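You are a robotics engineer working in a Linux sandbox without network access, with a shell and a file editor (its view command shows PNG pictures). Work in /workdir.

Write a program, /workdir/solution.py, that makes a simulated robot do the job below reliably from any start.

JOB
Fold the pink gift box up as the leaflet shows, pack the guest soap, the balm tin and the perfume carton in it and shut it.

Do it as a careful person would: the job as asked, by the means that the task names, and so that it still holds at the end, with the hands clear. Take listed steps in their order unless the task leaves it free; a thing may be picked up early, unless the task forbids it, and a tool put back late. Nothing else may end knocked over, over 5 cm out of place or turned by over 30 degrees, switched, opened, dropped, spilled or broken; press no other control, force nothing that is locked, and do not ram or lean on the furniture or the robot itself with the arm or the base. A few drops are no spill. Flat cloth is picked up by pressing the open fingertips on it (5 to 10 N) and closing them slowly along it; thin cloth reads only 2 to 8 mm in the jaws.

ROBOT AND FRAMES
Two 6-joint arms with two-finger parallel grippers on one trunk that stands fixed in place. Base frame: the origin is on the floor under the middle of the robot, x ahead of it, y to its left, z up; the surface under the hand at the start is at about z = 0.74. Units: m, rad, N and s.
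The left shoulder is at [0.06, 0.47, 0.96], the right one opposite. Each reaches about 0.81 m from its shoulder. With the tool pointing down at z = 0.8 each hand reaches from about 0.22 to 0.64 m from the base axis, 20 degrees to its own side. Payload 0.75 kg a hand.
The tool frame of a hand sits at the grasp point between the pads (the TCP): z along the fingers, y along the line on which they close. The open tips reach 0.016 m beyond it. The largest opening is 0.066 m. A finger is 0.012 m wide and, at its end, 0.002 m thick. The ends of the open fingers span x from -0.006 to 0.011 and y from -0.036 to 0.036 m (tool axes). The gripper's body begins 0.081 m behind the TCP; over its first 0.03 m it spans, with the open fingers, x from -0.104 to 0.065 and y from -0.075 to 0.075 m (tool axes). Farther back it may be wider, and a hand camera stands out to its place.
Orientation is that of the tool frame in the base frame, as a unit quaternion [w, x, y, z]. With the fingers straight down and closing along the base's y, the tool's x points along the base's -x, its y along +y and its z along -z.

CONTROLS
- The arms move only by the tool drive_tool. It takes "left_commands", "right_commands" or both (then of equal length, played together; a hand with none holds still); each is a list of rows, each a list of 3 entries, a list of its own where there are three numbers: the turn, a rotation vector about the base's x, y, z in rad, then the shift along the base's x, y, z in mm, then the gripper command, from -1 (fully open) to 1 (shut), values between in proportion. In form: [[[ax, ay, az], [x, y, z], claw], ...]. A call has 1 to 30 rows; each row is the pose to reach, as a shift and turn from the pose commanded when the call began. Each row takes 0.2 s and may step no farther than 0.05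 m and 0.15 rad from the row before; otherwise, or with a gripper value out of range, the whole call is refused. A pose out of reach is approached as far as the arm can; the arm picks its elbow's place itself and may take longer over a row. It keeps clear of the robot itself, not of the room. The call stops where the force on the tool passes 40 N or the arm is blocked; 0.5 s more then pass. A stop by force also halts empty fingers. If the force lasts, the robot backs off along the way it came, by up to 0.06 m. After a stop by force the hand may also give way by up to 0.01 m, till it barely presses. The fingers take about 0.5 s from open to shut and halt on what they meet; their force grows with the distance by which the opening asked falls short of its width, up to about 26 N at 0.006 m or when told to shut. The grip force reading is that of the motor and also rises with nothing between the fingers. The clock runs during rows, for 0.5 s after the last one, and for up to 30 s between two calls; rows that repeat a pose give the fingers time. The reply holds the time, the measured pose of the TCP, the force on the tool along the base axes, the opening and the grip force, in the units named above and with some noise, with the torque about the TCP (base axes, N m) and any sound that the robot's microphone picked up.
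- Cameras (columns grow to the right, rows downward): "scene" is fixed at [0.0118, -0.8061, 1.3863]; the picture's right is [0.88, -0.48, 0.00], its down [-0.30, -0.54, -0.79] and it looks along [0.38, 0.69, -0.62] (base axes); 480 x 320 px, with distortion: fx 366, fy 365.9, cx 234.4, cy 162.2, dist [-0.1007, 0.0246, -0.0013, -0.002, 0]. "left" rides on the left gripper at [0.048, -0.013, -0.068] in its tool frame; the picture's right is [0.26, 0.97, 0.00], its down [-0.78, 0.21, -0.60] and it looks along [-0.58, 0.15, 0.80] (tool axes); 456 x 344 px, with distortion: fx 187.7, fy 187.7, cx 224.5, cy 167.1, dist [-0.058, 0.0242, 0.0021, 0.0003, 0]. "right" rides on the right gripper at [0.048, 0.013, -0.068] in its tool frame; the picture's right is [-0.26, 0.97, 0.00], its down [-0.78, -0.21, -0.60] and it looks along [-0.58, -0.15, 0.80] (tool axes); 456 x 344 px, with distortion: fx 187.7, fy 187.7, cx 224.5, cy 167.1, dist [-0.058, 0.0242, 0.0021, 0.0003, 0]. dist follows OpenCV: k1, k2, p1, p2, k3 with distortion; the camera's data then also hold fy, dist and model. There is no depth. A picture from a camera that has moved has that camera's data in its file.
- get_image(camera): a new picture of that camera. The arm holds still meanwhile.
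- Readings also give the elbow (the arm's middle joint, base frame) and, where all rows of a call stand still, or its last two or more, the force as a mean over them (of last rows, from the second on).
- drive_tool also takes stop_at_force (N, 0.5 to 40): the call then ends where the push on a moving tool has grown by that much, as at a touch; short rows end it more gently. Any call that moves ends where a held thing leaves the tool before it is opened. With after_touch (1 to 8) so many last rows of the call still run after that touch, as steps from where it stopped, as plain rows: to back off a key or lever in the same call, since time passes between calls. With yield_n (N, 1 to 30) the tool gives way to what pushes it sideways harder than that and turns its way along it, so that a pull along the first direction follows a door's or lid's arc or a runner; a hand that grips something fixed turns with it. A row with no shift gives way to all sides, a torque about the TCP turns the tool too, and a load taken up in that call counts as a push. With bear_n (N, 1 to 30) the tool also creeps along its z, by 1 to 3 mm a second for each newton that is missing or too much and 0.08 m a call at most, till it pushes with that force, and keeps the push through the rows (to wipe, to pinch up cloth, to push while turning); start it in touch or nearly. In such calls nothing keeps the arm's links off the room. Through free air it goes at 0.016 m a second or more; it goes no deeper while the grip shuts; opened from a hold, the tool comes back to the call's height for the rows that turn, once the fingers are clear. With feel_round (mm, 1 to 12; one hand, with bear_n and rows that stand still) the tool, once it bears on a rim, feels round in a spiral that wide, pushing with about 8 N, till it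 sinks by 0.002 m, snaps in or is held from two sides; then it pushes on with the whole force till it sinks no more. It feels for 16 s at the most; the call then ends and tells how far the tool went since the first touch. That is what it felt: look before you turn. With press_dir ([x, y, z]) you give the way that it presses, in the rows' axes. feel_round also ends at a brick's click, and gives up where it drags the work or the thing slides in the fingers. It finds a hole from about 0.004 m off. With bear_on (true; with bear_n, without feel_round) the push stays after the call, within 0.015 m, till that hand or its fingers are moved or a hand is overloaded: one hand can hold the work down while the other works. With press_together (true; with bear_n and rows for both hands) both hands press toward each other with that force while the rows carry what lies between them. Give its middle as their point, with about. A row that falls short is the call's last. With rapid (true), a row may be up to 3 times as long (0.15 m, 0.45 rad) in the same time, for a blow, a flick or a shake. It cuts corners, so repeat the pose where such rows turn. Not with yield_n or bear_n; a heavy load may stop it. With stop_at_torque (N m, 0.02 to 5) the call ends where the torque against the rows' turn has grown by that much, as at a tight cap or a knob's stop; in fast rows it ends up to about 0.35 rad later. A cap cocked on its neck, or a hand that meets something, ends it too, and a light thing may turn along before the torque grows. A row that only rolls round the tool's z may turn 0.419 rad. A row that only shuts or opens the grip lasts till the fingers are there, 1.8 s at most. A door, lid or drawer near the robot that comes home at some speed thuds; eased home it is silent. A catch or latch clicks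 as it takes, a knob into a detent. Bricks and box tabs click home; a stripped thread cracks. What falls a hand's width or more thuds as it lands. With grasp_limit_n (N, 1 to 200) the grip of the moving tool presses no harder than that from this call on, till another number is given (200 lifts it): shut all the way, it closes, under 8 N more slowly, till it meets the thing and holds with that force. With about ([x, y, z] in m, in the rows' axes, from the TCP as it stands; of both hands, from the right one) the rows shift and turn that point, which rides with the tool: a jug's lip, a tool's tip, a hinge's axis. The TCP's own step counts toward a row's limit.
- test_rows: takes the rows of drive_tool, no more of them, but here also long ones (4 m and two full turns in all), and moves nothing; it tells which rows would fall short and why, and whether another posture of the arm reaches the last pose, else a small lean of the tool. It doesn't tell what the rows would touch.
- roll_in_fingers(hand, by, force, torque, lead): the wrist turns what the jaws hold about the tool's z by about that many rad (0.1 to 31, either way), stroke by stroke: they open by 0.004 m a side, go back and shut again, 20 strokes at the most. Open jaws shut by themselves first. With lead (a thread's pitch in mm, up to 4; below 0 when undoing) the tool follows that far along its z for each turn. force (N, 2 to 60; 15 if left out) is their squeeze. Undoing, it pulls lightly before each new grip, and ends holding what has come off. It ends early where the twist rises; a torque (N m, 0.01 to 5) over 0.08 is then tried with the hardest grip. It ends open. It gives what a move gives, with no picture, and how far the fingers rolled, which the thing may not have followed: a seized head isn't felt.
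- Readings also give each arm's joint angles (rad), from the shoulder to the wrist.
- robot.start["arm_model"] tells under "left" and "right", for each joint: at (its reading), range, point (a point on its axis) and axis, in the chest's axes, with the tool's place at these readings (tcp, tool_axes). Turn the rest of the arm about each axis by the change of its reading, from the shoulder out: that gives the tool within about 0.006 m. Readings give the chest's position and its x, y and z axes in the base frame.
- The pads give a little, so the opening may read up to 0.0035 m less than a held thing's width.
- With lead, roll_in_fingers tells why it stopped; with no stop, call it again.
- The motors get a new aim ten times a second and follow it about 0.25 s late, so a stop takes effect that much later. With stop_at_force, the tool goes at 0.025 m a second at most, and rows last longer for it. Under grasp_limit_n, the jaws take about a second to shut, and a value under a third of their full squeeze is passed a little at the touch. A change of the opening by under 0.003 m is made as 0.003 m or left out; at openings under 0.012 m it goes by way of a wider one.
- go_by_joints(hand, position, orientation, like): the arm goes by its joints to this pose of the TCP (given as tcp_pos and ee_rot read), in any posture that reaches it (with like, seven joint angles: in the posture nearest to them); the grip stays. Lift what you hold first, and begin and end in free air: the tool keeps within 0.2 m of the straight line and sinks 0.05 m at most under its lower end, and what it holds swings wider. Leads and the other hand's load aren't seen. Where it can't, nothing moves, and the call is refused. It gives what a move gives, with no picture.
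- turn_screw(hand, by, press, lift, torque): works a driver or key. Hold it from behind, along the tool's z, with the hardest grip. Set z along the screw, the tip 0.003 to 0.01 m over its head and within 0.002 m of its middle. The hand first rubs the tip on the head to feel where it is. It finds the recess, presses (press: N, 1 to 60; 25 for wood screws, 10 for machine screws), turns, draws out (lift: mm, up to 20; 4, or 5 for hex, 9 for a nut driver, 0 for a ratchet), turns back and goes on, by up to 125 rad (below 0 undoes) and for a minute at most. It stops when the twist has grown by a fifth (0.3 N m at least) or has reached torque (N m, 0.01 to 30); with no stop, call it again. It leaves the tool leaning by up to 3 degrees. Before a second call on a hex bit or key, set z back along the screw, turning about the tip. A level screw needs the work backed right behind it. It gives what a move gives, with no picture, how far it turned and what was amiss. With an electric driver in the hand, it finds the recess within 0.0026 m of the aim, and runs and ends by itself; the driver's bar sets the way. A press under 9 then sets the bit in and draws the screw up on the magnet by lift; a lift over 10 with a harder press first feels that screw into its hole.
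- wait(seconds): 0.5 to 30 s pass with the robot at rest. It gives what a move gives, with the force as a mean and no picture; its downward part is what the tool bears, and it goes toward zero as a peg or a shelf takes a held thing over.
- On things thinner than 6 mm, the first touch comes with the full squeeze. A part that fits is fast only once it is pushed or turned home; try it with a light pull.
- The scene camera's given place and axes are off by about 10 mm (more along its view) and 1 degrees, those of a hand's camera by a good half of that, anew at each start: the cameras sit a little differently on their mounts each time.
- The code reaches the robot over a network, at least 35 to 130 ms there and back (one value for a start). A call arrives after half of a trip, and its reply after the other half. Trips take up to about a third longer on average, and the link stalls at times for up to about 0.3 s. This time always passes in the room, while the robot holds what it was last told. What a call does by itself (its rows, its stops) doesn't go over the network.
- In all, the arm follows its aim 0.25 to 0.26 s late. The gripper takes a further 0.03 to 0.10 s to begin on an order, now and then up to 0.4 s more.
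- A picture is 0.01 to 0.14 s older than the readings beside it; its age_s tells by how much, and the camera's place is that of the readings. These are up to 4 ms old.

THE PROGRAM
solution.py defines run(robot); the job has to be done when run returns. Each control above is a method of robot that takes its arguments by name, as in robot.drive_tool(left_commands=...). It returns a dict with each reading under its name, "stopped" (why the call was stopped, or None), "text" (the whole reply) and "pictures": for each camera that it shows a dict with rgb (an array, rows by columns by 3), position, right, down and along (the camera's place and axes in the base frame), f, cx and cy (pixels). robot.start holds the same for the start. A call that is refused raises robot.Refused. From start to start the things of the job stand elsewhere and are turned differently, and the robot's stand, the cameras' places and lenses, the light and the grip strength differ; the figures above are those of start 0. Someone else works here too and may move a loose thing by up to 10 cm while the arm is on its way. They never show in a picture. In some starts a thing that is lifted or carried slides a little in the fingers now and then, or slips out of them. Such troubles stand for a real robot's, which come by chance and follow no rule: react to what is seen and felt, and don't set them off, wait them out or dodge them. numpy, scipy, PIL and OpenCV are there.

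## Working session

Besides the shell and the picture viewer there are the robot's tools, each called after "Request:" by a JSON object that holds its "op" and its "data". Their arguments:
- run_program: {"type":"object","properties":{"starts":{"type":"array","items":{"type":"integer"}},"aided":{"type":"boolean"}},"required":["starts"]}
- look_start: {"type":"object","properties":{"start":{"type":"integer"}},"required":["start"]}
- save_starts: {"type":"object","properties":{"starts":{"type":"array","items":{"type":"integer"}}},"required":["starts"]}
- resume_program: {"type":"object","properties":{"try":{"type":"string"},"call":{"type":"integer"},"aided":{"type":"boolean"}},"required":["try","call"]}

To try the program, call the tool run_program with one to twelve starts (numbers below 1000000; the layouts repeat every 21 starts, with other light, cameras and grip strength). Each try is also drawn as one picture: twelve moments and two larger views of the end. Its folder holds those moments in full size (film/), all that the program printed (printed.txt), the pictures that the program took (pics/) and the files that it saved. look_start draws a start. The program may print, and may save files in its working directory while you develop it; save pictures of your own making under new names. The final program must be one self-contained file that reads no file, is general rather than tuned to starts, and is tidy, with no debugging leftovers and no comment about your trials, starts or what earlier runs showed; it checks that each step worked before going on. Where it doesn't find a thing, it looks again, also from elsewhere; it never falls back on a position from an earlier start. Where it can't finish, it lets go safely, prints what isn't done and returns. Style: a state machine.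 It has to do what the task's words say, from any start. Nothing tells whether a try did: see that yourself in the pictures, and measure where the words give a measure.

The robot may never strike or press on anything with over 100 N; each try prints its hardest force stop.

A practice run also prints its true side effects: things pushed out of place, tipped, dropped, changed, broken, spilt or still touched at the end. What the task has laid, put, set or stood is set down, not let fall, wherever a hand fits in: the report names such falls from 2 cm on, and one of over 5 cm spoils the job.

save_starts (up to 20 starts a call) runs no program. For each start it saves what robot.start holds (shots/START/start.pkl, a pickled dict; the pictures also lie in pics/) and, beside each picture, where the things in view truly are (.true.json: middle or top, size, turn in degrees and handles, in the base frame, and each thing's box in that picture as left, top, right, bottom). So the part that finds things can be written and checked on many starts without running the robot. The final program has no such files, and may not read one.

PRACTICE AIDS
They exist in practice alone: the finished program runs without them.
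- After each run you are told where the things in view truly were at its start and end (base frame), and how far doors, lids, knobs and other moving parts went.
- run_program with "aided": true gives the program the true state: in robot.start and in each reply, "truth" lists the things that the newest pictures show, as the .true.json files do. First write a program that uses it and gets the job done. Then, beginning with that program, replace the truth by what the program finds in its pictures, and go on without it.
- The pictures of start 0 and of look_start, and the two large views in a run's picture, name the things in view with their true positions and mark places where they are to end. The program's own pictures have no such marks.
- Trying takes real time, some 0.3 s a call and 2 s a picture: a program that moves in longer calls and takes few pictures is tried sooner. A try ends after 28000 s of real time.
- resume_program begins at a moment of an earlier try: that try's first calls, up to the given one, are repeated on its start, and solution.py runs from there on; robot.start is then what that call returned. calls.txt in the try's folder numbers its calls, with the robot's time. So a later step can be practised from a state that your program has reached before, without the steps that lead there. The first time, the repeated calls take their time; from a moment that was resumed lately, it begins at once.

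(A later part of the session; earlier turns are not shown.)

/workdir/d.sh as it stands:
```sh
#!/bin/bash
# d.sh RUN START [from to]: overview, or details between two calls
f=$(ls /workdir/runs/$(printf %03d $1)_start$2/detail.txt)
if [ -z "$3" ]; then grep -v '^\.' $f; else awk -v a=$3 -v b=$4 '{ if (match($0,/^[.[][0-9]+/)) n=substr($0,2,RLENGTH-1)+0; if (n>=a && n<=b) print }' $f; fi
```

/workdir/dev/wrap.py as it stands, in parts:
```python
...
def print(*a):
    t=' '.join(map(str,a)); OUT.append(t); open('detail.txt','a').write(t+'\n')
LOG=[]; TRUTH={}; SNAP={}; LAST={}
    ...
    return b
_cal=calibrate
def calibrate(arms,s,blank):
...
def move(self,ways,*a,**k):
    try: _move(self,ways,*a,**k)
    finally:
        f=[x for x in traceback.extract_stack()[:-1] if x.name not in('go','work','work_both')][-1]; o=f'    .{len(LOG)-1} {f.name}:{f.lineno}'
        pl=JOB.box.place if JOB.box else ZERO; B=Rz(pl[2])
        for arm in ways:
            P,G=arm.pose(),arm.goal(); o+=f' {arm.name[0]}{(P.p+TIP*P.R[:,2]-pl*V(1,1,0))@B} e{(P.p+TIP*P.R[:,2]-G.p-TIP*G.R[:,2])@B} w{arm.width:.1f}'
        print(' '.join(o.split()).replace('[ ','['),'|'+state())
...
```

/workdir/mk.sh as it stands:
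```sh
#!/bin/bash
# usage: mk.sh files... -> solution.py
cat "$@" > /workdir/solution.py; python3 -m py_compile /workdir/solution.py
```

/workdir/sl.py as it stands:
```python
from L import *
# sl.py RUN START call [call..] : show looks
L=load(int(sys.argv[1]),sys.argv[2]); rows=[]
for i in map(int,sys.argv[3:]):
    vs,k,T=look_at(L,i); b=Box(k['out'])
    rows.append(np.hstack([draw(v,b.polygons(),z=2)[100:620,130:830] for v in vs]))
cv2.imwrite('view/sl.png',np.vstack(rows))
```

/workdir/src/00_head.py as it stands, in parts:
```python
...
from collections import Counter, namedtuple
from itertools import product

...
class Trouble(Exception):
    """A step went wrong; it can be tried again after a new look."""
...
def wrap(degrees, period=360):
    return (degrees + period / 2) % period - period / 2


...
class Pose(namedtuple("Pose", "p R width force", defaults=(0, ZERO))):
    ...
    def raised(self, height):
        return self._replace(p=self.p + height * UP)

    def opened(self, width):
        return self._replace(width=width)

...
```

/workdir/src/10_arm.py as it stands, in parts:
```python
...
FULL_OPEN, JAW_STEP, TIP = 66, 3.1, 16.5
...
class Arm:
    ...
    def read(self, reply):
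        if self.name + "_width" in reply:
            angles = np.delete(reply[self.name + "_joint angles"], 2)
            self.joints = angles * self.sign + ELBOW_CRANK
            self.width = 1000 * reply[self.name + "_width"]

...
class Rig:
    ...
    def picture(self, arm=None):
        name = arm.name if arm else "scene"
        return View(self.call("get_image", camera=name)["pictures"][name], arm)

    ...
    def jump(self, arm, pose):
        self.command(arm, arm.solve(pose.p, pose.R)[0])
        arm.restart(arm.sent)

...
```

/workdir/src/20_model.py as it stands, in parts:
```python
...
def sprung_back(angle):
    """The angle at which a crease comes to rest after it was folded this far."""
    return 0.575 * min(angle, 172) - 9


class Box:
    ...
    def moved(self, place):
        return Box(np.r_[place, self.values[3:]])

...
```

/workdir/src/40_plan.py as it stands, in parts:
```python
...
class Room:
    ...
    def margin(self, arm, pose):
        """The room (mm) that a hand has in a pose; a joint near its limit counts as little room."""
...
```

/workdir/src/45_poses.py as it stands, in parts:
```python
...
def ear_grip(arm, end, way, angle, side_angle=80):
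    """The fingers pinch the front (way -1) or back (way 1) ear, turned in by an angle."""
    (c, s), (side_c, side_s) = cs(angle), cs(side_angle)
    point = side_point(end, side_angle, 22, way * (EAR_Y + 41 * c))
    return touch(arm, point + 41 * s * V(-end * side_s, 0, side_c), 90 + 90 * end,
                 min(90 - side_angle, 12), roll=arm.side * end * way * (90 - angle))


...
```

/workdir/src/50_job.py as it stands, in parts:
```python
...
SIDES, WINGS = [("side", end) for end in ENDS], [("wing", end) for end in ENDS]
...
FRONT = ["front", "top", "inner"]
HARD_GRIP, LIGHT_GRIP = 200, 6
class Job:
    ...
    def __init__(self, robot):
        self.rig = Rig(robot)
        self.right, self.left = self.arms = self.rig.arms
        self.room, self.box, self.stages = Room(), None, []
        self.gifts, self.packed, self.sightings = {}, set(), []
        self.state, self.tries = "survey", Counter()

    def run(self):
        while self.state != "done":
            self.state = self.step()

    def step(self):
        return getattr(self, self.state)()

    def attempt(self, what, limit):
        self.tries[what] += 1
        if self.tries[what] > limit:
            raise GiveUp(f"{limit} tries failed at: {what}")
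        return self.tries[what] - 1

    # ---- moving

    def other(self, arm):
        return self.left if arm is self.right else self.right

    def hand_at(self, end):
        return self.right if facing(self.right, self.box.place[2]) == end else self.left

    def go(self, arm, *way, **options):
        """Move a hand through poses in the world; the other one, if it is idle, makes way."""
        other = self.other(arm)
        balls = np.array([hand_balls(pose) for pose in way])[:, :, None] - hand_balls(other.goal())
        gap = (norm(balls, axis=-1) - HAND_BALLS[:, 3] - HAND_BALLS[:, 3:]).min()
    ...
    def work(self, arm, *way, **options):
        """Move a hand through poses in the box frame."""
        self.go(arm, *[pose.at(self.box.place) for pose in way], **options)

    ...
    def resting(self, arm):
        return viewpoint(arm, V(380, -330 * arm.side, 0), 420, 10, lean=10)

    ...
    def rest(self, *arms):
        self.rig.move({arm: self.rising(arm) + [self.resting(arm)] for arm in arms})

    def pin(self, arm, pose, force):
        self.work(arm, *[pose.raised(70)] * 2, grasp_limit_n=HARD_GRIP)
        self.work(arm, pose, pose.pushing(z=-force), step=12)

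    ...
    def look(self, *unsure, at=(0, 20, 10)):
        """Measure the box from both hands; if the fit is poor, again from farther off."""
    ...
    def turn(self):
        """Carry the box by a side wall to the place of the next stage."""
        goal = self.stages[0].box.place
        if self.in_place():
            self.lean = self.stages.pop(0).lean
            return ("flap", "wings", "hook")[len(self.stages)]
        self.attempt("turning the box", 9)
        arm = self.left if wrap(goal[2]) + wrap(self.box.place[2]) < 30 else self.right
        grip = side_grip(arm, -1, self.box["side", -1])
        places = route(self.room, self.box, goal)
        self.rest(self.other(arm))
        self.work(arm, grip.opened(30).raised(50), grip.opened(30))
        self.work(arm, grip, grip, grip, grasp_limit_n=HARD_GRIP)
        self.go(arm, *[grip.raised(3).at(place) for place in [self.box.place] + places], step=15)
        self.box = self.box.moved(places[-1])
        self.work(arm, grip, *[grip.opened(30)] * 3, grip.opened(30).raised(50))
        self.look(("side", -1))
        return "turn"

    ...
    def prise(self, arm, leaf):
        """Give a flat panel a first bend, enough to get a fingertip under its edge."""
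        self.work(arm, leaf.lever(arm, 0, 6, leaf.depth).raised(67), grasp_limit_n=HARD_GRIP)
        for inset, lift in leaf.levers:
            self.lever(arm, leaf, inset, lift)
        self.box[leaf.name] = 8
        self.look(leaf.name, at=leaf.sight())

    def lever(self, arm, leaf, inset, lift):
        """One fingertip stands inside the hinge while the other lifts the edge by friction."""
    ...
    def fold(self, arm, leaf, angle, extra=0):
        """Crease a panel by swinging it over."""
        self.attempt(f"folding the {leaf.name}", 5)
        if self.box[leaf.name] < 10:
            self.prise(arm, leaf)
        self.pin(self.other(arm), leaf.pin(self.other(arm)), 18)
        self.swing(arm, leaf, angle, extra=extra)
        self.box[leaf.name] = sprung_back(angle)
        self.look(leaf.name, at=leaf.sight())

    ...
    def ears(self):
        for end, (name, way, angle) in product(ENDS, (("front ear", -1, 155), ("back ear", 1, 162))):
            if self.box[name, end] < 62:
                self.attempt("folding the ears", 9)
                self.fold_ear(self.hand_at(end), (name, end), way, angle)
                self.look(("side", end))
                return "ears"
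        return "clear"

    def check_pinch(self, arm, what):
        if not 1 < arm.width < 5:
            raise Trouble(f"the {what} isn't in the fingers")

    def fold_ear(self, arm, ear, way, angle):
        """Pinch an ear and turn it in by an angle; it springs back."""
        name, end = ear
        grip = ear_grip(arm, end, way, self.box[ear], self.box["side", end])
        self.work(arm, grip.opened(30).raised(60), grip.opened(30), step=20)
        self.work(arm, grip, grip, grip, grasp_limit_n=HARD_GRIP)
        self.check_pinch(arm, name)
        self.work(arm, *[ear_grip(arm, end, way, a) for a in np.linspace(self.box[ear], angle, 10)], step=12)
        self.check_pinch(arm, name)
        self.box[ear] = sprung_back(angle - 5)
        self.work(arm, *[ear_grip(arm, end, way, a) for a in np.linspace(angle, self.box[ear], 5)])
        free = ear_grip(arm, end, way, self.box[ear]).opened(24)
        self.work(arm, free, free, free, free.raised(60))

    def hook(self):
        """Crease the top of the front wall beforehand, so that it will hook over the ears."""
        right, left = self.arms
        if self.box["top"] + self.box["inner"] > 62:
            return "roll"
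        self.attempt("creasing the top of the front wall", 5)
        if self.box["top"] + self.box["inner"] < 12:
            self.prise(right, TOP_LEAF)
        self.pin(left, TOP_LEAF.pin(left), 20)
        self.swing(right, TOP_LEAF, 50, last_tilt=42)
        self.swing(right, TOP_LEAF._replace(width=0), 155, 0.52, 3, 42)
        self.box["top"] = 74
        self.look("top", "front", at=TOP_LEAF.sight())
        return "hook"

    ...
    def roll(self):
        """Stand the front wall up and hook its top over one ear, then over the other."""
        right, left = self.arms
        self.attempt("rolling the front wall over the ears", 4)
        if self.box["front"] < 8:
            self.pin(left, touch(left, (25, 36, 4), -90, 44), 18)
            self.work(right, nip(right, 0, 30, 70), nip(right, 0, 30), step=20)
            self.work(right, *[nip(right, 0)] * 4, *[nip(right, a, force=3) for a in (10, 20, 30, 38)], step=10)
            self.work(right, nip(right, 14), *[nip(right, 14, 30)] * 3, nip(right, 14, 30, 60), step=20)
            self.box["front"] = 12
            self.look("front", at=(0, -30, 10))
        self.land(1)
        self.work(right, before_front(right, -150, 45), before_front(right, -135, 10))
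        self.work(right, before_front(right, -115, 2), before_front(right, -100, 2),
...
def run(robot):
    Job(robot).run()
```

```bash
cd /workdir; ./d.sh 52 7 260 349 | grep -v 'lever:15\(08\|10\)\|look:\|pin:1272\|swing:1520'; python3 sl.py 52 7 348
```

```text
[260] 584.5 wings
.260 prise:1490 r[100.9 159. 68.5] e[1.1 -0.4 -1.2] w32.5 | @=(298,-1,-90) front=89 top=81 inner=98 s+=88 s-=88 fe+=90 fe-=90 be+=75 be-=70
.262 lever:1509 r[95.4 159.7 3.9] e[-0.3 0.4 0.5] w37.0 |
.264 lever:1511 r[92.3 160.4 11.4] e[-1.6 1. -0.1] w35.5 | w+=27
.265 lever:1514 r[97.4 161.9 26.6] e[-1.6 2.6 0.3] w46.0 | @=(299,0,-90) w+=9
.267 lever:1509 r[91.2 161.1 3.6] e[-0.5 1.8 0.2] w43.7 | @=(300,1,-90)
.269 lever:1511 r[86.8 161.3 14. ] e[-1.7 2. -1.1] w38.2 | w+=46
.270 lever:1514 r[95.4 160.4 23.6] e[0.4 1.1 -2.9] w54.0 | @=(301,2,-89) w+=18
  LOOK err[-7.1  1.9 -0.7] mis 0.000 s- 93/88 be- 80/70 w+ 17/18 |
.275 pin:1273 l[-24.4 118.5 3.3] e[-0.4 -0. -0.7] w0.0 |
.277 swing:1522 r[93.1 165.8 17.2] e[3.1 6.4 2.5] w40.0 |
.278 swing:1526 r[45. 160.8 15.7] e[4.1 1.4 1.7] w40.5 | w+=172
.279 swing:1527 r[110.2 159.8 83.5] e[0.2 0.4 -1.3] w40.0 | w+=91
  LOOK err[-6.9  1.5 -0.4] mis 0.000 s- 93/88 be- 80/70 w+ 95/91 |
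[283] 644.6 wings
.283 prise:1490 l[-99.9 158.8 68.8] e[-0.1 -0.5 -1. ] w32.5 |
.285 lever:1509 l[-96.5 158.6 2.7] e[-0.8 -0.7 -0.7] w38.5 |
.287 lever:1511 l[-93.6 159.2 11.1] e[0.3 -0.1 -0.4] w37.0 | w-=28
.288 lever:1514 l[-98.9 158.5 23.7] e[0. -0.8 -2.5] w46.0 | @=(301,1,-89) w-=10
.290 lever:1509 l[-91.3 159.4 3.1] e[0.4 0.1 -0.3] w45.2 | @=(302,1,-89)
.292 lever:1511 l[-86.5 159.9 13.7] e[2. 0.6 -1.4] w41.0 | w-=50
.293 lever:1514 l[-97.2 159.7 23.4] e[-2.2 0.4 -3.1] w54.0 | @=(302,0,-90) w-=20
  LOOK err[-6.3  0.6  0.5] mis 0.000 s- 93/88 be- 79/70 w- 18/20 |
.298 pin:1273 r[25.1 119.3 3.5] e[1.1 0.8 -0.5] w0.0 |
.300 swing:1522 l[-93.6 163.7 15.6] e[-3.6 4.2 0.9] w39.8 |
.301 swing:1526 l[-44.5 160. 15.3] e[-3.6 0.5 1.2] w40.3 | w-=172
.302 swing:1527 l[-110.2 158.8 84.8] e[-0.1 -0.6 0. ] w39.5 | w-=91
  LOOK err[-6.   0.3  0.5] mis 0.000 top 77/81 be- 79/70 w- 94/91 |
[306] 703.5 wings
[306] 703.5 clear
[306] 703.5 turn
.306 rest:1269 r[339.9 -24.8 307.3] e[0.6 0.5 4.1] w65.5 |
.307 turn:1478 l[-83.2 19.8 23.6] e[2.4 -2.7 0.2] w30.0 |
.308 turn:1479 l[-82.9 20.3 22.7] e[2.7 -2.2 -0.8] w2.0 | @=(303,-6,-89)
.309 turn:1480 l[-23.1 -0.4 25.6] e[-0.9 1. -0.9] w2.0 | @=(388,2,0)
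.310 turn:1482 l[-86.3 22.3 71.4] e[-0.6 -0.2 -2.1] w30.0 |
  LOOK err[-7.5  1.1 -0.2] mis 0.000 top 77/81 s- 91/88 be- 79/70 |
[314] 724.0 turn
[314] 724.0 flap
.314 prise:1490 l[3.1 216.7 68.7] e[0.6 -1. 0.5] w32.3 |
.316 lever:1509 l[2.7 214.7 1.3] e[0.2 0.9 -0.6] w40.3 | @=(388,3,0)
.318 lever:1511 l[2.8 212.6 10. ] e[0.3 -0.1 0.1] w38.5 | flap=29
.319 lever:1514 l[3.7 217.1 26. ] e[1.2 -0.2 1.4] w45.5 | @=(388,2,0) flap=10
.321 lever:1509 l[2.4 210.1 1.5] e[-0.1 0.3 -0.4] w46.5 |
.323 lever:1511 l[2.8 206. 12.4] e[0.3 -1.4 -1.2] w41.8 | flap=52
.324 lever:1514 l[4.2 214.1 25.7] e[1.7 0.8 0.8] w53.2 | @=(389,0,0) flap=20
  LOOK err[-7.2  1.2  0. ] mis 0.000 top 77/81 flap 19/20 be- 79/70 |
.329 pin:1273 r[4.2 118.8 3.9] e[1.7 -1.2 -0.1] w0.0 |
.331 swing:1522 l[4.1 207. 14.6] e[1.6 -0.4 0.5] w40.0 |
.332 swing:1526 l[3.7 172.7 29.4] e[1.2 2.4 -0.7] w40.8 | flap=121
.333 swing:1527 l[3.4 226.9 86.4] e[0.9 -0.5 2.4] w40.0 | flap=61
  LOOK err[-7.9  0.2  0. ] mis 0.000 top 77/81 flap 62/61 be- 79/70 |
[337] 790.7 flap
[337] 790.7 back
.337 back:1672 r[2.7 -53.7 22.3] e[0.2 -0.7 -1.7] w34.5 |
.338 back:1673 r[2.7 -60.8 22.9] e[0.2 -1. -1.6] w8.5 | @=(389,-3,0) tilt=17
.339 back:1674 l[3.2 168.8 14.4] e[0.7 -1.2 0.4] w0.0 | tilt=18 top=83
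.340 back:1675 r[2.6 -54.7 22.3] e[0.1 -1.7 -1.7] w8.5 | @=(390,0,-1) tilt=5 top=85 inner=96 back=11 lid=8
.341 back:1678 l[14.4 65.6 85. ] e[11.9 12.3 -1.6] w0.0 | @=(393,-4,-2) back=21 lid=90 be+=104
.342 back:1679 l[3.4 239.9 132.6] e[0.9 -0.1 2.6] w0.0 | tilt=2 back=6 flap=59 be+=80 be-=78
.343 back:1680 r[1.9 -51.8 72. ] e[-0.6 1.2 -2. ] w33.5 | @=(388,2,-1) tilt=0 inner=93 lid=43
  LOOK err[-8.1  0.5 -0.3] mis 0.000 top 77/86 inner 98/93 back 6/5 lid 42/43 w+ 95/91 |
[347] 814.2 back
.347 back:1672 r[2.3 -52.6 21.9] e[-0.2 0.4 -2.1] w34.0 |
.348 back:1673 r[3.4 -61.7 21.3] e[0.9 -1.9 -3.2] w8.5 | @=(389,-2,-1) tilt=17 top=87 back=4
.349 back:1674 l[4.3 169. 14.8] e[1.8 -1. 0.8] w0.0 | @=(389,-2,-2) tilt=18
```

View /workdir/view/sl.png

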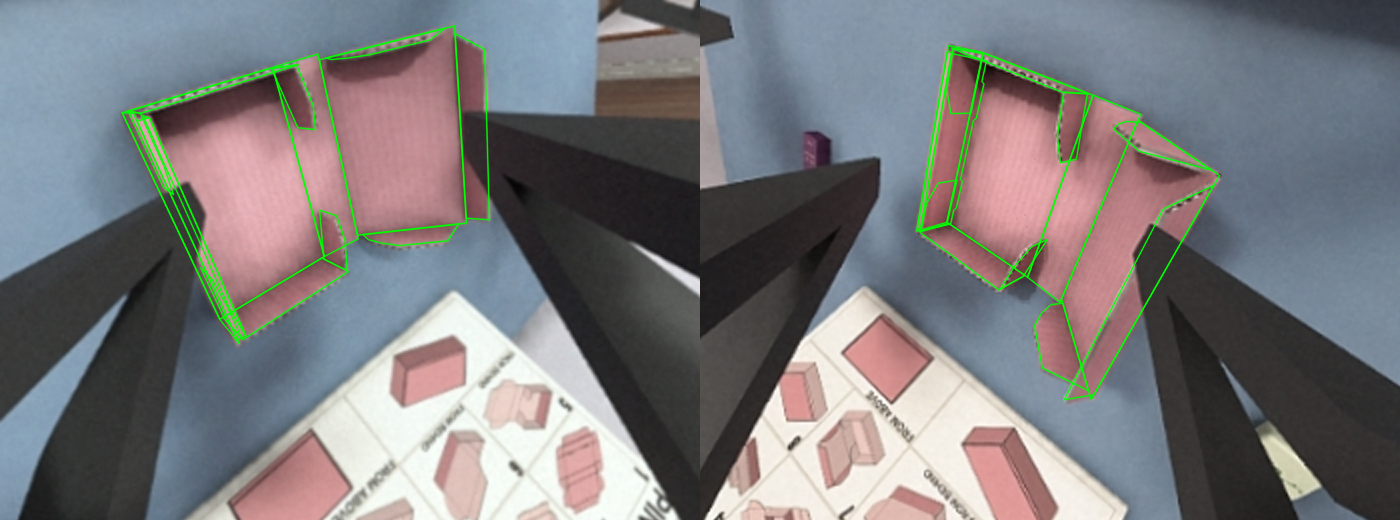

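```bash
cd /workdir
python3 - <<'E'
s=open('src/50_job.py').read()
s=s.replace('''        self.work(arm, *[ear_grip(arm, end, way, a) for a in np.linspace(angle, self.box[ear], 5)])
        free = ear_grip(arm, end, way, self.box[ear]).opened(24)
''','''        self.work(arm, *[ear_grip(arm, end, way, a) for a in np.linspace(angle, 104, 4)])
        free = ear_grip(arm, end, way, 104).opened(36)
''')
s=s.replace('''(("front ear", -1, 155), ("back ear", 1, 162))''','''(("front ear", -1, 158), ("back ear", 1, 168))''')
s=s.replace("sprung_back(angle - 5)","sprung_back(angle - 8)")
s=s.replace('''    def run(self):
        while self.state != "done":
            self.state = self.step()

    def step(self):
        return getattr(self, self.state)()
''','''    def run(self):
        try:
            while self.state != "done":
                self.state = self.step()
        except GiveUp as reason:
            print(f"Not done: {reason}")
        self.let_go()

    def step(self):
        try:
            return getattr(self, self.state)()
        except Trouble as trouble:
            print(f"Trouble at '{self.state}': {trouble}")
            if self.state != "recover":
                self.troubled = self.state
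            return "recover"

    def recover(self):
        """Take the hands away, look at the box afresh and try the step again."""
        self.attempt("getting out of trouble", 12)
        self.let_go()
        if self.troubled != "survey":
            self.look(*self.unsure)
        return self.troubled
''')
s=s.replace('''        self.state, self.tries = "survey", Counter()
''','''        self.unsure, self.lean = [], 0
        self.state, self.troubled, self.tries = "survey", None, Counter()
''')
s=s.replace('''    def pin(self, arm, pose, force):
        self.work(arm, *[pose.raised(70)] * 2, grasp_limit_n=HARD_GRIP)
''','''    def let_go(self):
        """Release what is pinched, back the fingers out the way they point and rest the arms."""
        for arm in sorted(self.arms, key=lambda arm: norm(arm.row.force)):
            pose = arm.pose().opened(min(arm.width + 12, FULL_OPEN) * (arm.width > 1))
            ways = [pose._replace(p=pose.p - 70 * pose.R[:, 2]).raised(10), pose.raised(70)]
            if pose.p[2] < 130:
                with suppress(Trouble):
                    away = max(ways, key=lambda way: min(self.room.margin(arm, way), 10))
                    self.rig.move({arm: [pose, pose, pose, away]}, 12)
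        for arm in self.arms:
            try:
                self.rest(arm)
            except Trouble:
                with suppress(Trouble):
                    self.rig.jump(arm, self.resting(arm))

    def hover(self, arm, pose):
        """Go to a pose over the box and see from there that the box hasn't moved."""
        self.work(arm, pose, pose, grasp_limit_n=HARD_GRIP)
        if misfit([self.rig.picture(arm)], self.box) > 0.05:
            raise Trouble("the box isn't where it was")

    def pin(self, arm, pose, force):
        self.hover(arm, pose.raised(70))
''')
s=s.replace("        self.work(arm, leaf.lever(arm, 0, 6, leaf.depth).raised(67), grasp_limit_n=HARD_GRIP)","        self.hover(arm, leaf.lever(arm, 0, 6, leaf.depth + 10).raised(67))")
s=s.replace('''        self.work(arm, grip.opened(30).raised(60), grip.opened(30), step=20)
        self.work(arm, grip, grip, grip, grasp_limit_n=HARD_GRIP)
''','''        self.unsure = [ear, ("side", end)]
        self.hover(arm, grip.opened(30).raised(60))
        self.work(arm, grip.opened(30), grip, grip, grip, step=20)
''')
s=s.replace('''        self.work(arm, grip.opened(30).raised(50), grip.opened(30))
        self.work(arm, grip, grip, grip, grasp_limit_n=HARD_GRIP)
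''','''        self.hover(arm, grip.opened(30).raised(50))
        self.work(arm, grip.opened(30), grip, grip, grip, step=20)
        self.check_pinch(arm, "side wall")
''')
s=s.replace('''        self.attempt(f"folding the {leaf.name}", 5)
''','''        self.attempt(f"folding the {leaf.name}", 5)
        self.unsure = [leaf.name]
''')
s=s.replace('''        self.attempt("creasing the top of the front wall", 5)
''','''        self.attempt("creasing the top of the front wall", 5)
        self.unsure = ["top", "front"]
''')
s=s.replace('''        self.attempt("rolling the front wall over the ears", 4)
''','''        self.attempt("rolling the front wall over the ears", 4)
        self.unsure = FRONT + SIDES
''')
open('src/50_job.py','w').write(s)
s=open('src/00_head.py').read()
s=s.replace("from itertools import product","from contextlib import suppress\nfrom itertools import product")
open('src/00_head.py','w').write(s)
s=open('dev/wrap.py').read()
s=s.replace("""_cal=calibrate""","""_mis=misfit
def misfit(views,box):
    m=_mis(views,box)
    if traceback.extract_stack()[-2].name=='hover': print(f'.{len(LOG)-1} hovermis {m:.3f}')
    return m
_cal=calibrate""")
s=s.replace("[-4:]))","[-2:]))")
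open('dev/wrap.py','w').write(s)
E
cat > dev/x1.py <<'E'
STOP='pack'
E
./mk.sh src/*.py dev/wrap.py dev/x1.py
```

```text
(no output)
```

Request:
{"op": "run_program", "data": {"starts": [4,13,17,2], "aided": true}}

```text
start 4: the program ran to its end; ended at 1085 s after 483 calls; force stops 1, the hardest at 44 N; side effects: none; picture: runs/053_start4/film.png
truly, at the start (base frame, m): pink gift box middle [0.335, -0.02, 0.741], turned -82.0 degrees; guest soap middle [0.371, 0.145, 0.749], turned 83.0 degrees; pink gift box inside top [0.337, -0.02, 0.743], turned -82.0 degrees; balm tin middle [0.466, 0.21, 0.749], turned -129.0 degrees; perfume carton middle [0.295, -0.228, 0.75], turned -50.0 degrees; pink gift box right side middle [0.351, -0.126, 0.741], turned to 0.0 degrees (shut 90.0, open 0.0); pink gift box right back ear middle [0.427, -0.114, 0.741], turned to 0.0 degrees (shut 90.0, open 0.0); pink gift box right front ear middle [0.273, -0.137, 0.741], turned to -0.0 degrees (shut 90.0, open 0.0); pink gift box right lid wing middle [0.5, -0.093, 0.741], turned to 0.0 degrees (shut 90.0, open 0.0); pink gift box back wall middle [0.412, -0.009, 0.741], turned to -0.0 degrees (shut 90.0, open 0.0); pink gift box front wall middle [0.259, -0.031, 0.741], turned to -0.0 degrees (shut 90.0, open 0.0); pink gift box left back ear middle [0.395, 0.097, 0.741], turned to 0.0 degrees (shut 90.0, open 0.0); pink gift box lid middle [0.483, 0.002, 0.741], turned to -0.0 degrees (shut 90.0, open 0.0); pink gift box wall top middle [0.235, -0.035, 0.741], turned to -0.0 degrees (shut 90.0, open 0.0); pink gift box left side middle [0.32, 0.086, 0.741], turned to 0.0 degrees (shut 90.0, open 0.0); pink gift box inner wall middle [0.212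, -0.038, 0.741], turned to 0.0 degrees (shut 90.0, open 0.0)
truly, at the end (base frame, m): pink gift box middle [0.398, 0.024, 0.742], turned -4.0 degrees; guest soap middle [0.501, 0.362, 0.749], turned 46.0 degrees; pink gift box inside top [0.398, 0.025, 0.744], turned -4.0 degrees; balm tin middle [0.54, 0.26, 0.749], turned -149.0 degrees; perfume carton middle [0.298, -0.303, 0.75], turned -135.0 degrees; pink gift box left lid wing middle [0.325, 0.18, 0.757], turned to 90.5 degrees (shut 90.0, open 0.0); pink gift box lid flap middle [0.411, 0.233, 0.755], turned to 56.6 degrees (shut 90.0, open 0.0); pink gift box lid middle [0.407, 0.173, 0.742], turned to -0.6 degrees (shut 90.0, open 0.0); pink gift box left back ear middle [0.329, 0.086, 0.77], turned to 77.6 degrees (shut 90.0, open 0.0); pink gift box right lid wing middle [0.489, 0.17, 0.757], turned to 90.5 degrees (shut 90.0, open 0.0); pink gift box inner wall middle [0.392, -0.07, 0.777], turned to 46.6 degrees (shut 90.0, open 0.0); pink gift box back wall middle [0.402, 0.101, 0.743], turned to -0.7 degrees (shut 90.0, open 0.0); pink gift box wall top middle [0.391, -0.074, 0.755], turned to 45.3 degrees (shut 90.0, open 0.0); pink gift box left front ear middle [0.323, -0.035, 0.769], turned to 67.5 degrees (shut 90.0, open 0.0); pink gift box left side middle [0.304, 0.029, 0.762], turned to 70.3 degrees (shut 90.0, open 0.0); pink gift box right back ear middle [0.474, 0.077, 0.77], turned to 78.1 degrees (shut 90.0, open 0.0)
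truly, parts that move: pink gift box right side turns from 90 (shut) to 0 (open) degrees: 0 at the start, 0 to 134.3 on the way, 68.3 at the end; pink gift box right back ear turns from 90 (shut) to 0 (open) degrees: 0 at the start, -0.9 to 153.2 on the way, 78.1 at the end; pink gift box right front ear turns from 90 (shut) to 0 (open) degrees: -0 at the start, -1.7 to 146.5 on the way, 74.1 at the end; pink gift box right lid wing turns from 90 (shut) to 0 (open) degrees: 0 at the start, 0 to 172 on the way, 90.5 at the end; pink gift box back wall turns from 90 (shut) to 0 (open) degrees: -0 at the start, -1.5 to 1.6 on the way, -0.7 at the end; pink gift box front wall turns from 90 (shut) to 0 (open) degrees: -0 at the start, -0.3 to 89.9 on the way, 15.3 at the end; pink gift box left back ear turns from 90 (shut) to 0 (open) degrees: 0 at the start, -2.1 to 152 on the way, 77.6 at the end; pink gift box lid turns from 90 (shut) to 0 (open) degrees: -0 at the start, -0.7 to 0.6 on the way, -0.6 at the end
Not done: 3 tries failed at: folding the back wall
calls 484 pics 133 cpu 14 clock 1085.1

start 13: the program ran to its end; ended at 1051 s after 456 calls; force stops 0; side effects: none; picture: runs/053_start13/film.png
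truly, at the start (base frame, m): pink gift box middle [0.314, -0.008, 0.741], turned -85.0 degrees; guest soap middle [0.447, 0.28, 0.749], turned -50.0 degrees; pink gift box inside top [0.316, -0.008, 0.743], turned -85.0 degrees; balm tin middle [0.615, 0.125, 0.749], turned 126.0 degrees; perfume carton middle [0.336, -0.278, 0.75], turned -123.0 degrees; pink gift box right side middle [0.323, -0.114, 0.741], turned to 0.0 degrees (shut 90.0, open 0.0); pink gift box right back ear middle [0.399, -0.108, 0.741], turned to 0.0 degrees (shut 90.0, open 0.0); pink gift box right front ear middle [0.245, -0.121, 0.741], turned to -0.0 degrees (shut 90.0, open 0.0); pink gift box left side middle [0.305, 0.099, 0.741], turned to 0.0 degrees (shut 90.0, open 0.0); pink gift box right lid wing middle [0.473, -0.091, 0.741], turned to 0.0 degrees (shut 90.0, open 0.0); pink gift box back wall middle [0.391, -0.001, 0.741], turned to -0.0 degrees (shut 90.0, open 0.0); pink gift box left back ear middle [0.381, 0.105, 0.741], turned to 0.0 degrees (shut 90.0, open 0.0); pink gift box front wall middle [0.237, -0.014, 0.741], turned to -0.0 degrees (shut 90.0, open 0.0); pink gift box wall top middle [0.213, -0.016, 0.741], turned to -0.0 degrees (shut 90.0, open 0.0); pink gift box left front ear middle [0.226, 0.092, 0.741], turned to -0.0 degrees (shut 90.0, open 0.0); pink gift box inner wall middle [0.19, -0.018, 0.741], turned to -0.0 degrees (shut 90.0, open 0.0)
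truly, at the end (base frame, m): pink gift box middle [0.425, 0.002, 0.742], turned 1.0 degrees; guest soap middle [0.527, 0.303, 0.749], turned -89.0 degrees; pink gift box inside top [0.424, 0.004, 0.743], turned 1.0 degrees; balm tin middle [0.624, 0.246, 0.749], turned 120.0 degrees; perfume carton middle [0.336, -0.278, 0.75], turned -123.0 degrees; pink gift box lid flap middle [0.422, 0.168, 0.846], turned to 60.6 degrees (shut 90.0, open 0.0); pink gift box left lid wing middle [0.341, 0.123, 0.81], turned to 91.1 degrees (shut 90.0, open 0.0); pink gift box lid middle [0.422, 0.132, 0.797], turned to 8.5 degrees (shut 90.0, open 0.0); pink gift box right lid wing middle [0.504, 0.126, 0.81], turned to 91.3 degrees (shut 90.0, open 0.0); pink gift box left back ear middle [0.36, 0.057, 0.762], turned to 82.3 degrees (shut 90.0, open 0.0); pink gift box wall top middle [0.425, -0.052, 0.783], turned to 83.7 degrees (shut 90.0, open 0.0); pink gift box back wall middle [0.423, 0.076, 0.752], turned to 32.1 degrees (shut 90.0, open 0.0); pink gift box front wall middle [0.425, -0.055, 0.762], turned to 89.3 degrees (shut 90.0, open 0.0); pink gift box inner wall middle [0.425, -0.048, 0.763], turned to 95.2 degrees (shut 90.0, open 0.0)
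truly, parts that move: pink gift box right side turns from 90 (shut) to 0 (open) degrees: 0 at the start, 0 to 136.9 on the way, 88.7 at the end; pink gift box right back ear turns from 90 (shut) to 0 (open) degrees: 0 at the start, -3.5 to 157.4 on the way, 82.4 at the end; pink gift box right front ear turns from 90 (shut) to 0 (open) degrees: -0 at the start, -3.5 to 147.2 on the way, 89.5 at the end; pink gift box left side turns from 90 (shut) to 0 (open) degrees: 0 at the start, 0 to 137.3 on the way, 88.7 at the end; pink gift box right lid wing turns from 90 (shut) to 0 (open) degrees: 0 at the start, 0 to 172 on the way, 91.3 at the end; pink gift box back wall turns from 90 (shut) to 0 (open) degrees: -0 at the start, -0.8 to 80.3 on the way, 32.1 at the end; pink gift box left back ear turns from 90 (shut) to 0 (open) degrees: 0 at the start, -4.3 to 153.7 on the way, 82.3 at the end; pink gift box front wall turns from 90 (shut) to 0 (open) degrees: -0 at the start, -0.1 to 90.4 on the way, 89.3 at the end
[455] 1043.7 pack
calls 457 pics 123 cpu 12 clock 1050.7

start 17: the program ran to its end; ended at 243 s after 134 calls; force stops 0; side effects: none; picture: runs/053_start17/film.png
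truly, at the start (base frame, m): pink gift box middle [0.455, -0.096, 0.741], turned -146.0 degrees; guest soap middle [0.324, 0.155, 0.749], turned 69.0 degrees; pink gift box inside top [0.456, -0.097, 0.743], turned -146.0 degrees; balm tin middle [0.494, 0.18, 0.749], turned -11.0 degrees; perfume carton middle [0.256, -0.245, 0.75], turned 131.0 degrees; pink gift box right back ear middle [0.41, -0.219, 0.741], turned to 0.0 degrees (shut 90.0, open 0.0); pink gift box right side middle [0.366, -0.156, 0.741], turned to 0.0 degrees (shut 90.0, open 0.0); pink gift box right lid wing middle [0.46, -0.276, 0.741], turned to 0.0 degrees (shut 90.0, open 0.0); pink gift box right front ear middle [0.322, -0.091, 0.741], turned to -0.0 degrees (shut 90.0, open 0.0); pink gift box back wall middle [0.498, -0.16, 0.741], turned to -0.0 degrees (shut 90.0, open 0.0); pink gift box lid middle [0.539, -0.219, 0.741], turned to -0.0 degrees (shut 90.0, open 0.0); pink gift box front wall middle [0.411, -0.032, 0.741], turned to -0.0 degrees (shut 90.0, open 0.0); pink gift box inner wall middle [0.385, 0.007, 0.741], turned to 0.0 degrees (shut 90.0, open 0.0); pink gift box wall top middle [0.398, -0.012, 0.741], turned to -0.0 degrees (shut 90.0, open 0.0); pink gift box lid flap middle [0.577, -0.275, 0.741], turned to 0.0 degrees (shut 90.0, open 0.0); pink gift box left front ear middle [0.499, 0.029, 0.741], turned to -0.0 degrees (shut 90.0, open 0.0)
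truly, at the end (base frame, m): pink gift box middle [0.455, -0.096, 0.741], turned -146.0 degrees; guest soap middle [0.542, 0.397, 0.749], turned 89.0 degrees; pink gift box inside top [0.456, -0.097, 0.743], turned -146.0 degrees; balm tin middle [0.562, 0.278, 0.749], turned 22.0 degrees; perfume carton middle [0.3, -0.245, 0.75], turned 45.0 degrees; pink gift box right back ear middle [0.41, -0.219, 0.741], turned to 0.0 degrees (shut 90.0, open 0.0); pink gift box right lid wing middle [0.46, -0.276, 0.741], turned to 0.0 degrees (shut 90.0, open 0.0); pink gift box right side middle [0.366, -0.156, 0.741], turned to 0.0 degrees (shut 90.0, open 0.0); pink gift box right front ear middle [0.322, -0.091, 0.741], turned to -0.0 degrees (shut 90.0, open 0.0); pink gift box back wall middle [0.498, -0.16, 0.741], turned to -0.0 degrees (shut 90.0, open 0.0); pink gift box lid middle [0.539, -0.219, 0.741], turned to -0.0 degrees (shut 90.0, open 0.0); pink gift box lid flap middle [0.577, -0.275, 0.741], turned to 0.0 degrees (shut 90.0, open 0.0)
truly, parts that move: pink gift box right back ear turns from 90 (shut) to 0 (open) degrees: 0 at the start, 0 to 0 on the way, 0 at the end; pink gift box right side turns from 90 (shut) to 0 (open) degrees: 0 at the start, 0 to 0 on the way, 0 at the end; pink gift box right lid wing turns from 90 (shut) to 0 (open) degrees: 0 at the start, 0 to 0 on the way, 0 at the end; pink gift box right front ear turns from 90 (shut) to 0 (open) degrees: -0 at the start, -0 to -0 on the way, -0 at the end; pink gift box back wall turns from 90 (shut) to 0 (open) degrees: -0 at the start, -0 to -0 on the way, -0 at the end; pink gift box lid turns from 90 (shut) to 0 (open) degrees: -0 at the start, -0 to -0 on the way, -0 at the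 end; pink gift box front wall turns from 90 (shut) to 0 (open) degrees: -0 at the start, -0 to -0 on the way, -0 at the end; pink gift box inner wall turns from 90 (shut) to 0 (open) degrees: 0 at the start, 0 to 0 on the way, 0 at the end
Not done: 7 tries failed at: sliding the flat box into place
calls 135 pics 50 cpu 6 clock 242.9

start 2: the program ran to its end; ended at 968 s after 436 calls; force stops 0; side effects: none; picture: runs/053_start2/film.png
truly, at the start (base frame, m): pink gift box middle [0.441, 0.003, 0.741], turned 124.0 degrees; guest soap middle [0.304, 0.18, 0.749], turned -79.0 degrees; pink gift box inside top [0.44, 0.002, 0.743], turned 124.0 degrees; balm tin middle [0.49, 0.268, 0.749], turned 35.0 degrees; perfume carton middle [0.381, -0.351, 0.75], turned -114.0 degrees; pink gift box lid middle [0.317, -0.08, 0.741], turned to -0.0 degrees (shut 90.0, open 0.0); pink gift box lid flap middle [0.261, -0.118, 0.741], turned to 0.0 degrees (shut 90.0, open 0.0); pink gift box left lid wing middle [0.369, -0.162, 0.741], turned to 0.0 degrees (shut 90.0, open 0.0); pink gift box back wall middle [0.377, -0.04, 0.741], turned to -0.0 degrees (shut 90.0, open 0.0); pink gift box left back ear middle [0.437, -0.129, 0.741], turned to 0.0 degrees (shut 90.0, open 0.0); pink gift box right front ear middle [0.447, 0.136, 0.741], turned to -0.0 degrees (shut 90.0, open 0.0); pink gift box right side middle [0.381, 0.092, 0.741], turned to 0.0 degrees (shut 90.0, open 0.0); pink gift box right lid wing middle [0.261, -0.001, 0.741], turned to 0.0 degrees (shut 90.0, open 0.0); pink gift box right back ear middle [0.318, 0.049, 0.741], turned to 0.0 degrees (shut 90.0, open 0.0); pink gift box left side middle [0.501, -0.086,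 0.741], turned to 0.0 degrees (shut 90.0, open 0.0); pink gift box front wall middle [0.505, 0.046, 0.741], turned to -0.0 degrees (shut 90.0, open 0.0)
truly, at the end (base frame, m): pink gift box middle [0.4, -0.005, 0.742], turned -2.0 degrees; guest soap middle [0.301, 0.315, 0.749], turned 0.0 degrees; pink gift box inside top [0.4, -0.004, 0.743], turned -2.0 degrees; balm tin middle [0.518, 0.296, 0.749], turned 52.0 degrees; perfume carton middle [0.381, -0.351, 0.75], turned -114.0 degrees; pink gift box lid flap middle [0.406, 0.149, 0.847], turned to 49.1 degrees (shut 90.0, open 0.0); pink gift box left lid wing middle [0.323, 0.115, 0.801], turned to 90.4 degrees (shut 90.0, open 0.0); pink gift box lid middle [0.405, 0.122, 0.79], turned to 43.6 degrees (shut 90.0, open 0.0); pink gift box right lid wing middle [0.486, 0.108, 0.801], turned to 90.7 degrees (shut 90.0, open 0.0); pink gift box left back ear middle [0.338, 0.055, 0.762], turned to 79.4 degrees (shut 90.0, open 0.0); pink gift box wall top middle [0.397, -0.059, 0.783], turned to 87.0 degrees (shut 90.0, open 0.0); pink gift box front wall middle [0.397, -0.062, 0.762], turned to 89.3 degrees (shut 90.0, open 0.0); pink gift box back wall middle [0.403, 0.071, 0.745], turned to 10.0 degrees (shut 90.0, open 0.0); pink gift box inner wall middle [0.397, -0.055, 0.763], turned to 92.0 degrees (shut 90.0, open 0.0)
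truly, parts that move: pink gift box lid turns from 90 (shut) to 0 (open) degrees: -0 at the start, -0.1 to 85.8 on the way, 43.6 at the end; pink gift box lid flap turns from 90 (shut) to 0 (open) degrees: 0 at the start, 0 to 119.9 on the way, 49.1 at the end; pink gift box left lid wing turns from 90 (shut) to 0 (open) degrees: 0 at the start, 0 to 172 on the way, 90.4 at the end; pink gift box back wall turns from 90 (shut) to 0 (open) degrees: -0 at the start, -0.6 to 27.8 on the way, 10 at the end; pink gift box left back ear turns from 90 (shut) to 0 (open) degrees: 0 at the start, -4 to 153.7 on the way, 79.4 at the end; pink gift box right front ear turns from 90 (shut) to 0 (open) degrees: -0 at the start, -4 to 145.2 on the way, 89.5 at the end; pink gift box right side turns from 90 (shut) to 0 (open) degrees: 0 at the start, 0 to 137.2 on the way, 88.7 at the end; pink gift box right lid wing turns from 90 (shut) to 0 (open) degrees: 0 at the start, 0 to 172 on the way, 90.7 at the end
Not done: 3 tries failed at: folding the back wall
calls 437 pics 121 cpu 12 clock 967.7
```

```bash
cd /workdir; for s in 4 13 17 2; do echo == $s; ./d.sh 53 $s | grep -v 'LOOK\|GIFT' | cut -c1-170 | awk '/^\[/{printf "%s%s ",$1,$3; next}{print ""; print}'; echo; grep hovermis runs/053_start$s/detail.txt | awk '{if($3>m)m=$3}END{print "max hover",m}'; done
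```

```text
== 4
[1]survey 
  CAL [12] 0.86 [-0.9  2.8  0.6] [-1.3 -0.2 -0.   4.2 -0.4  1. ] [-0.2  0.  -0.   1.2  0.2 -0.1]
[32]clear [42]clear [52]clear [62]clear [62]drag [68]drag [71]sharpen 
  CAL [12, 16] 0.75 [ 1.2  2.2 -0. ] [-1.3 -0.2  0.1  4.2 -0.7  0.9] [-0.1 -0.1  0.2  1.  -0.2  0.2]
[109]sides 
   STOP stopped in row 8 (right hand): the force on the tool passed its limit at 44 N (the readings are from after the ['swing:1565', 'work:1275', 'go:1271', 'move:1865']

Trouble at 'sides': stopped in row 8 (right hand): the force on the tool passed its limit at 44 N (the readings are from after the stop); the commanded pose is now the me
[129]recover [136]sides [146]sides 
Trouble at 'sides': the edge of the ('side', -1) slipped off the finger
[153]recover [159]sides 
Trouble at 'sides': the edge of the ('side', -1) slipped off the finger
[166]recover [172]sides [197]sides [197]ears [208]ears [218]ears [230]ears [240]ears [240]clear [240]turn [249]turn [249]hook [278]hook [278]roll 
   STOP stopped in row 2 (right hand): the held thing left the tool; the commanded pose is now the measured one ['roll:1675', 'work:1275', 'go:1271', 'move:1865']
[308]lock [314]clear [314]turn [323]turn [323]wings [351]wings 
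Trouble at 'wings': the edge of the ('wing', -1) slipped off the finger
[358]recover [364]wings [389]wings [389]clear [389]turn [398]turn [398]flap 
Trouble at 'flap': the edge of the flap slipped off the finger
[405]recover [411]flap 
Trouble at 'flap': the edge of the flap slipped off the finger
[418]recover [424]flap [449]flap [449]back [459]back [472]back [482]back 
Not done: 3 tries failed at: folding the back wall

calls 484 pics 133 cpu 14 clock 1085.1

max hover 0.008
== 13
[1]survey 
  CAL [12] 1.07 [-10.9  -0.4   0. ] [ 0.7  0.1  0.5 -2.3  2.1  1.9] [-1.8 -0.3  0.8  3.6 -0.1  0.8]
[32]clear [42]clear [52]clear [52]drag [59]drag [65]drag [68]sharpen 
  CAL [12, 14] 0.98 [-8.7  0.6  0.3] [ 0.6  0.   0.6 -2.2  1.9  1.9] [-1.9 -0.1  0.4  3.9  0.4  0.4]
[102]sides 
Trouble at 'sides': the edge of the ('side', 1) slipped off the finger
[109]recover [115]sides [140]sides 
Trouble at 'sides': the edge of the ('side', -1) slipped off the finger
[147]recover [153]sides 
Trouble at 'sides': the edge of the ('side', -1) slipped off the finger
[160]recover [166]sides [191]sides [191]ears [202]ears [212]ears [223]ears [233]ears [233]clear [233]turn [242]turn [242]hook [271]hook [271]roll [300]lock 
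   heard click, click
[308]clear [308]turn [317]turn [317]wings [342]wings 
Trouble at 'wings': the edge of the ('wing', -1) slipped off the finger
[349]recover [355]wings [380]wings [380]clear [380]turn [389]turn [389]flap 
Trouble at 'flap': the edge of the flap slipped off the finger
[401]recover [407]flap 
Trouble at 'flap': the edge of the flap slipped off the finger
[414]recover [420]flap [445]flap [445]back [455]back [455]pack 
calls 457 pics 123 cpu 12 clock 1050.7

max hover 0.009
== 17
[1]survey 
  CAL [11] 1.08 [-1.   5.4  0.7] [-1.  -0.4  0.5  4.3 -1.  -0.6] [ 0.3 -0.5  0.1  0.4  0.9  2.1]
[30]clear [40]clear [50]clear [60]clear [60]drag 
Trouble at 'drag': the left hand can't reach [514. -46.  59.]
[64]recover [70]drag 
Trouble at 'drag': the left hand can't reach [515. -47.  59.]
[74]recover [80]drag 
Trouble at 'drag': the left hand can't reach [514. -47.  59.]
[84]recover [90]drag 
Trouble at 'drag': the left hand can't reach [514. -47.  59.]
[94]recover [100]drag 
Trouble at 'drag': the left hand can't reach [514. -47.  59.]
[104]recover [110]drag 
Trouble at 'drag': the left hand can't reach [514. -47.  59.]
[114]recover [120]drag 
Trouble at 'drag': the left hand can't reach [515. -47.  59.]
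[124]recover [130]drag 
Not done: 7 tries failed at: sliding the flat box into place

calls 135 pics 50 cpu 6 clock 242.9

max hover 
== 2
[1]survey 
  CAL [12] 1.02 [7.1 3.9 0.4] [ 0.3  0.2 -0.3  0.7 -3.4  0.1] [ 0.4 -0.   0.2  0.3 -0.2 -0.6]
[32]clear [42]clear [52]clear [52]drag [58]drag [64]drag [70]drag [76]drag [79]sharpen 
  CAL [12, 16] 0.88 [6.6 7.2 0.6] [ 0.4  0.   0.1  1.1 -3.8 -0.1] [ 0.6 -0.2  0.3  0.4  0.2 -0.6]
[117]sides [142]sides [167]sides [167]ears [177]ears [188]ears [198]ears [209]ears [209]clear [209]turn [218]turn [218]hook [247]hook [247]roll [276]lock 
   heard click, click
[286]clear [286]turn [295]turn [295]wings [320]wings [345]wings [345]clear [345]turn [354]turn [354]flap 
Trouble at 'flap': the edge of the flap slipped off the finger
[361]recover [367]flap 
Trouble at 'flap': the edge of the flap slipped off the finger
[374]recover [380]flap [405]flap [405]back [415]back [425]back [435]back 
Not done: 3 tries failed at: folding the back wall

calls 437 pics 121 cpu 12 clock 967.7

max hover 0.010
```

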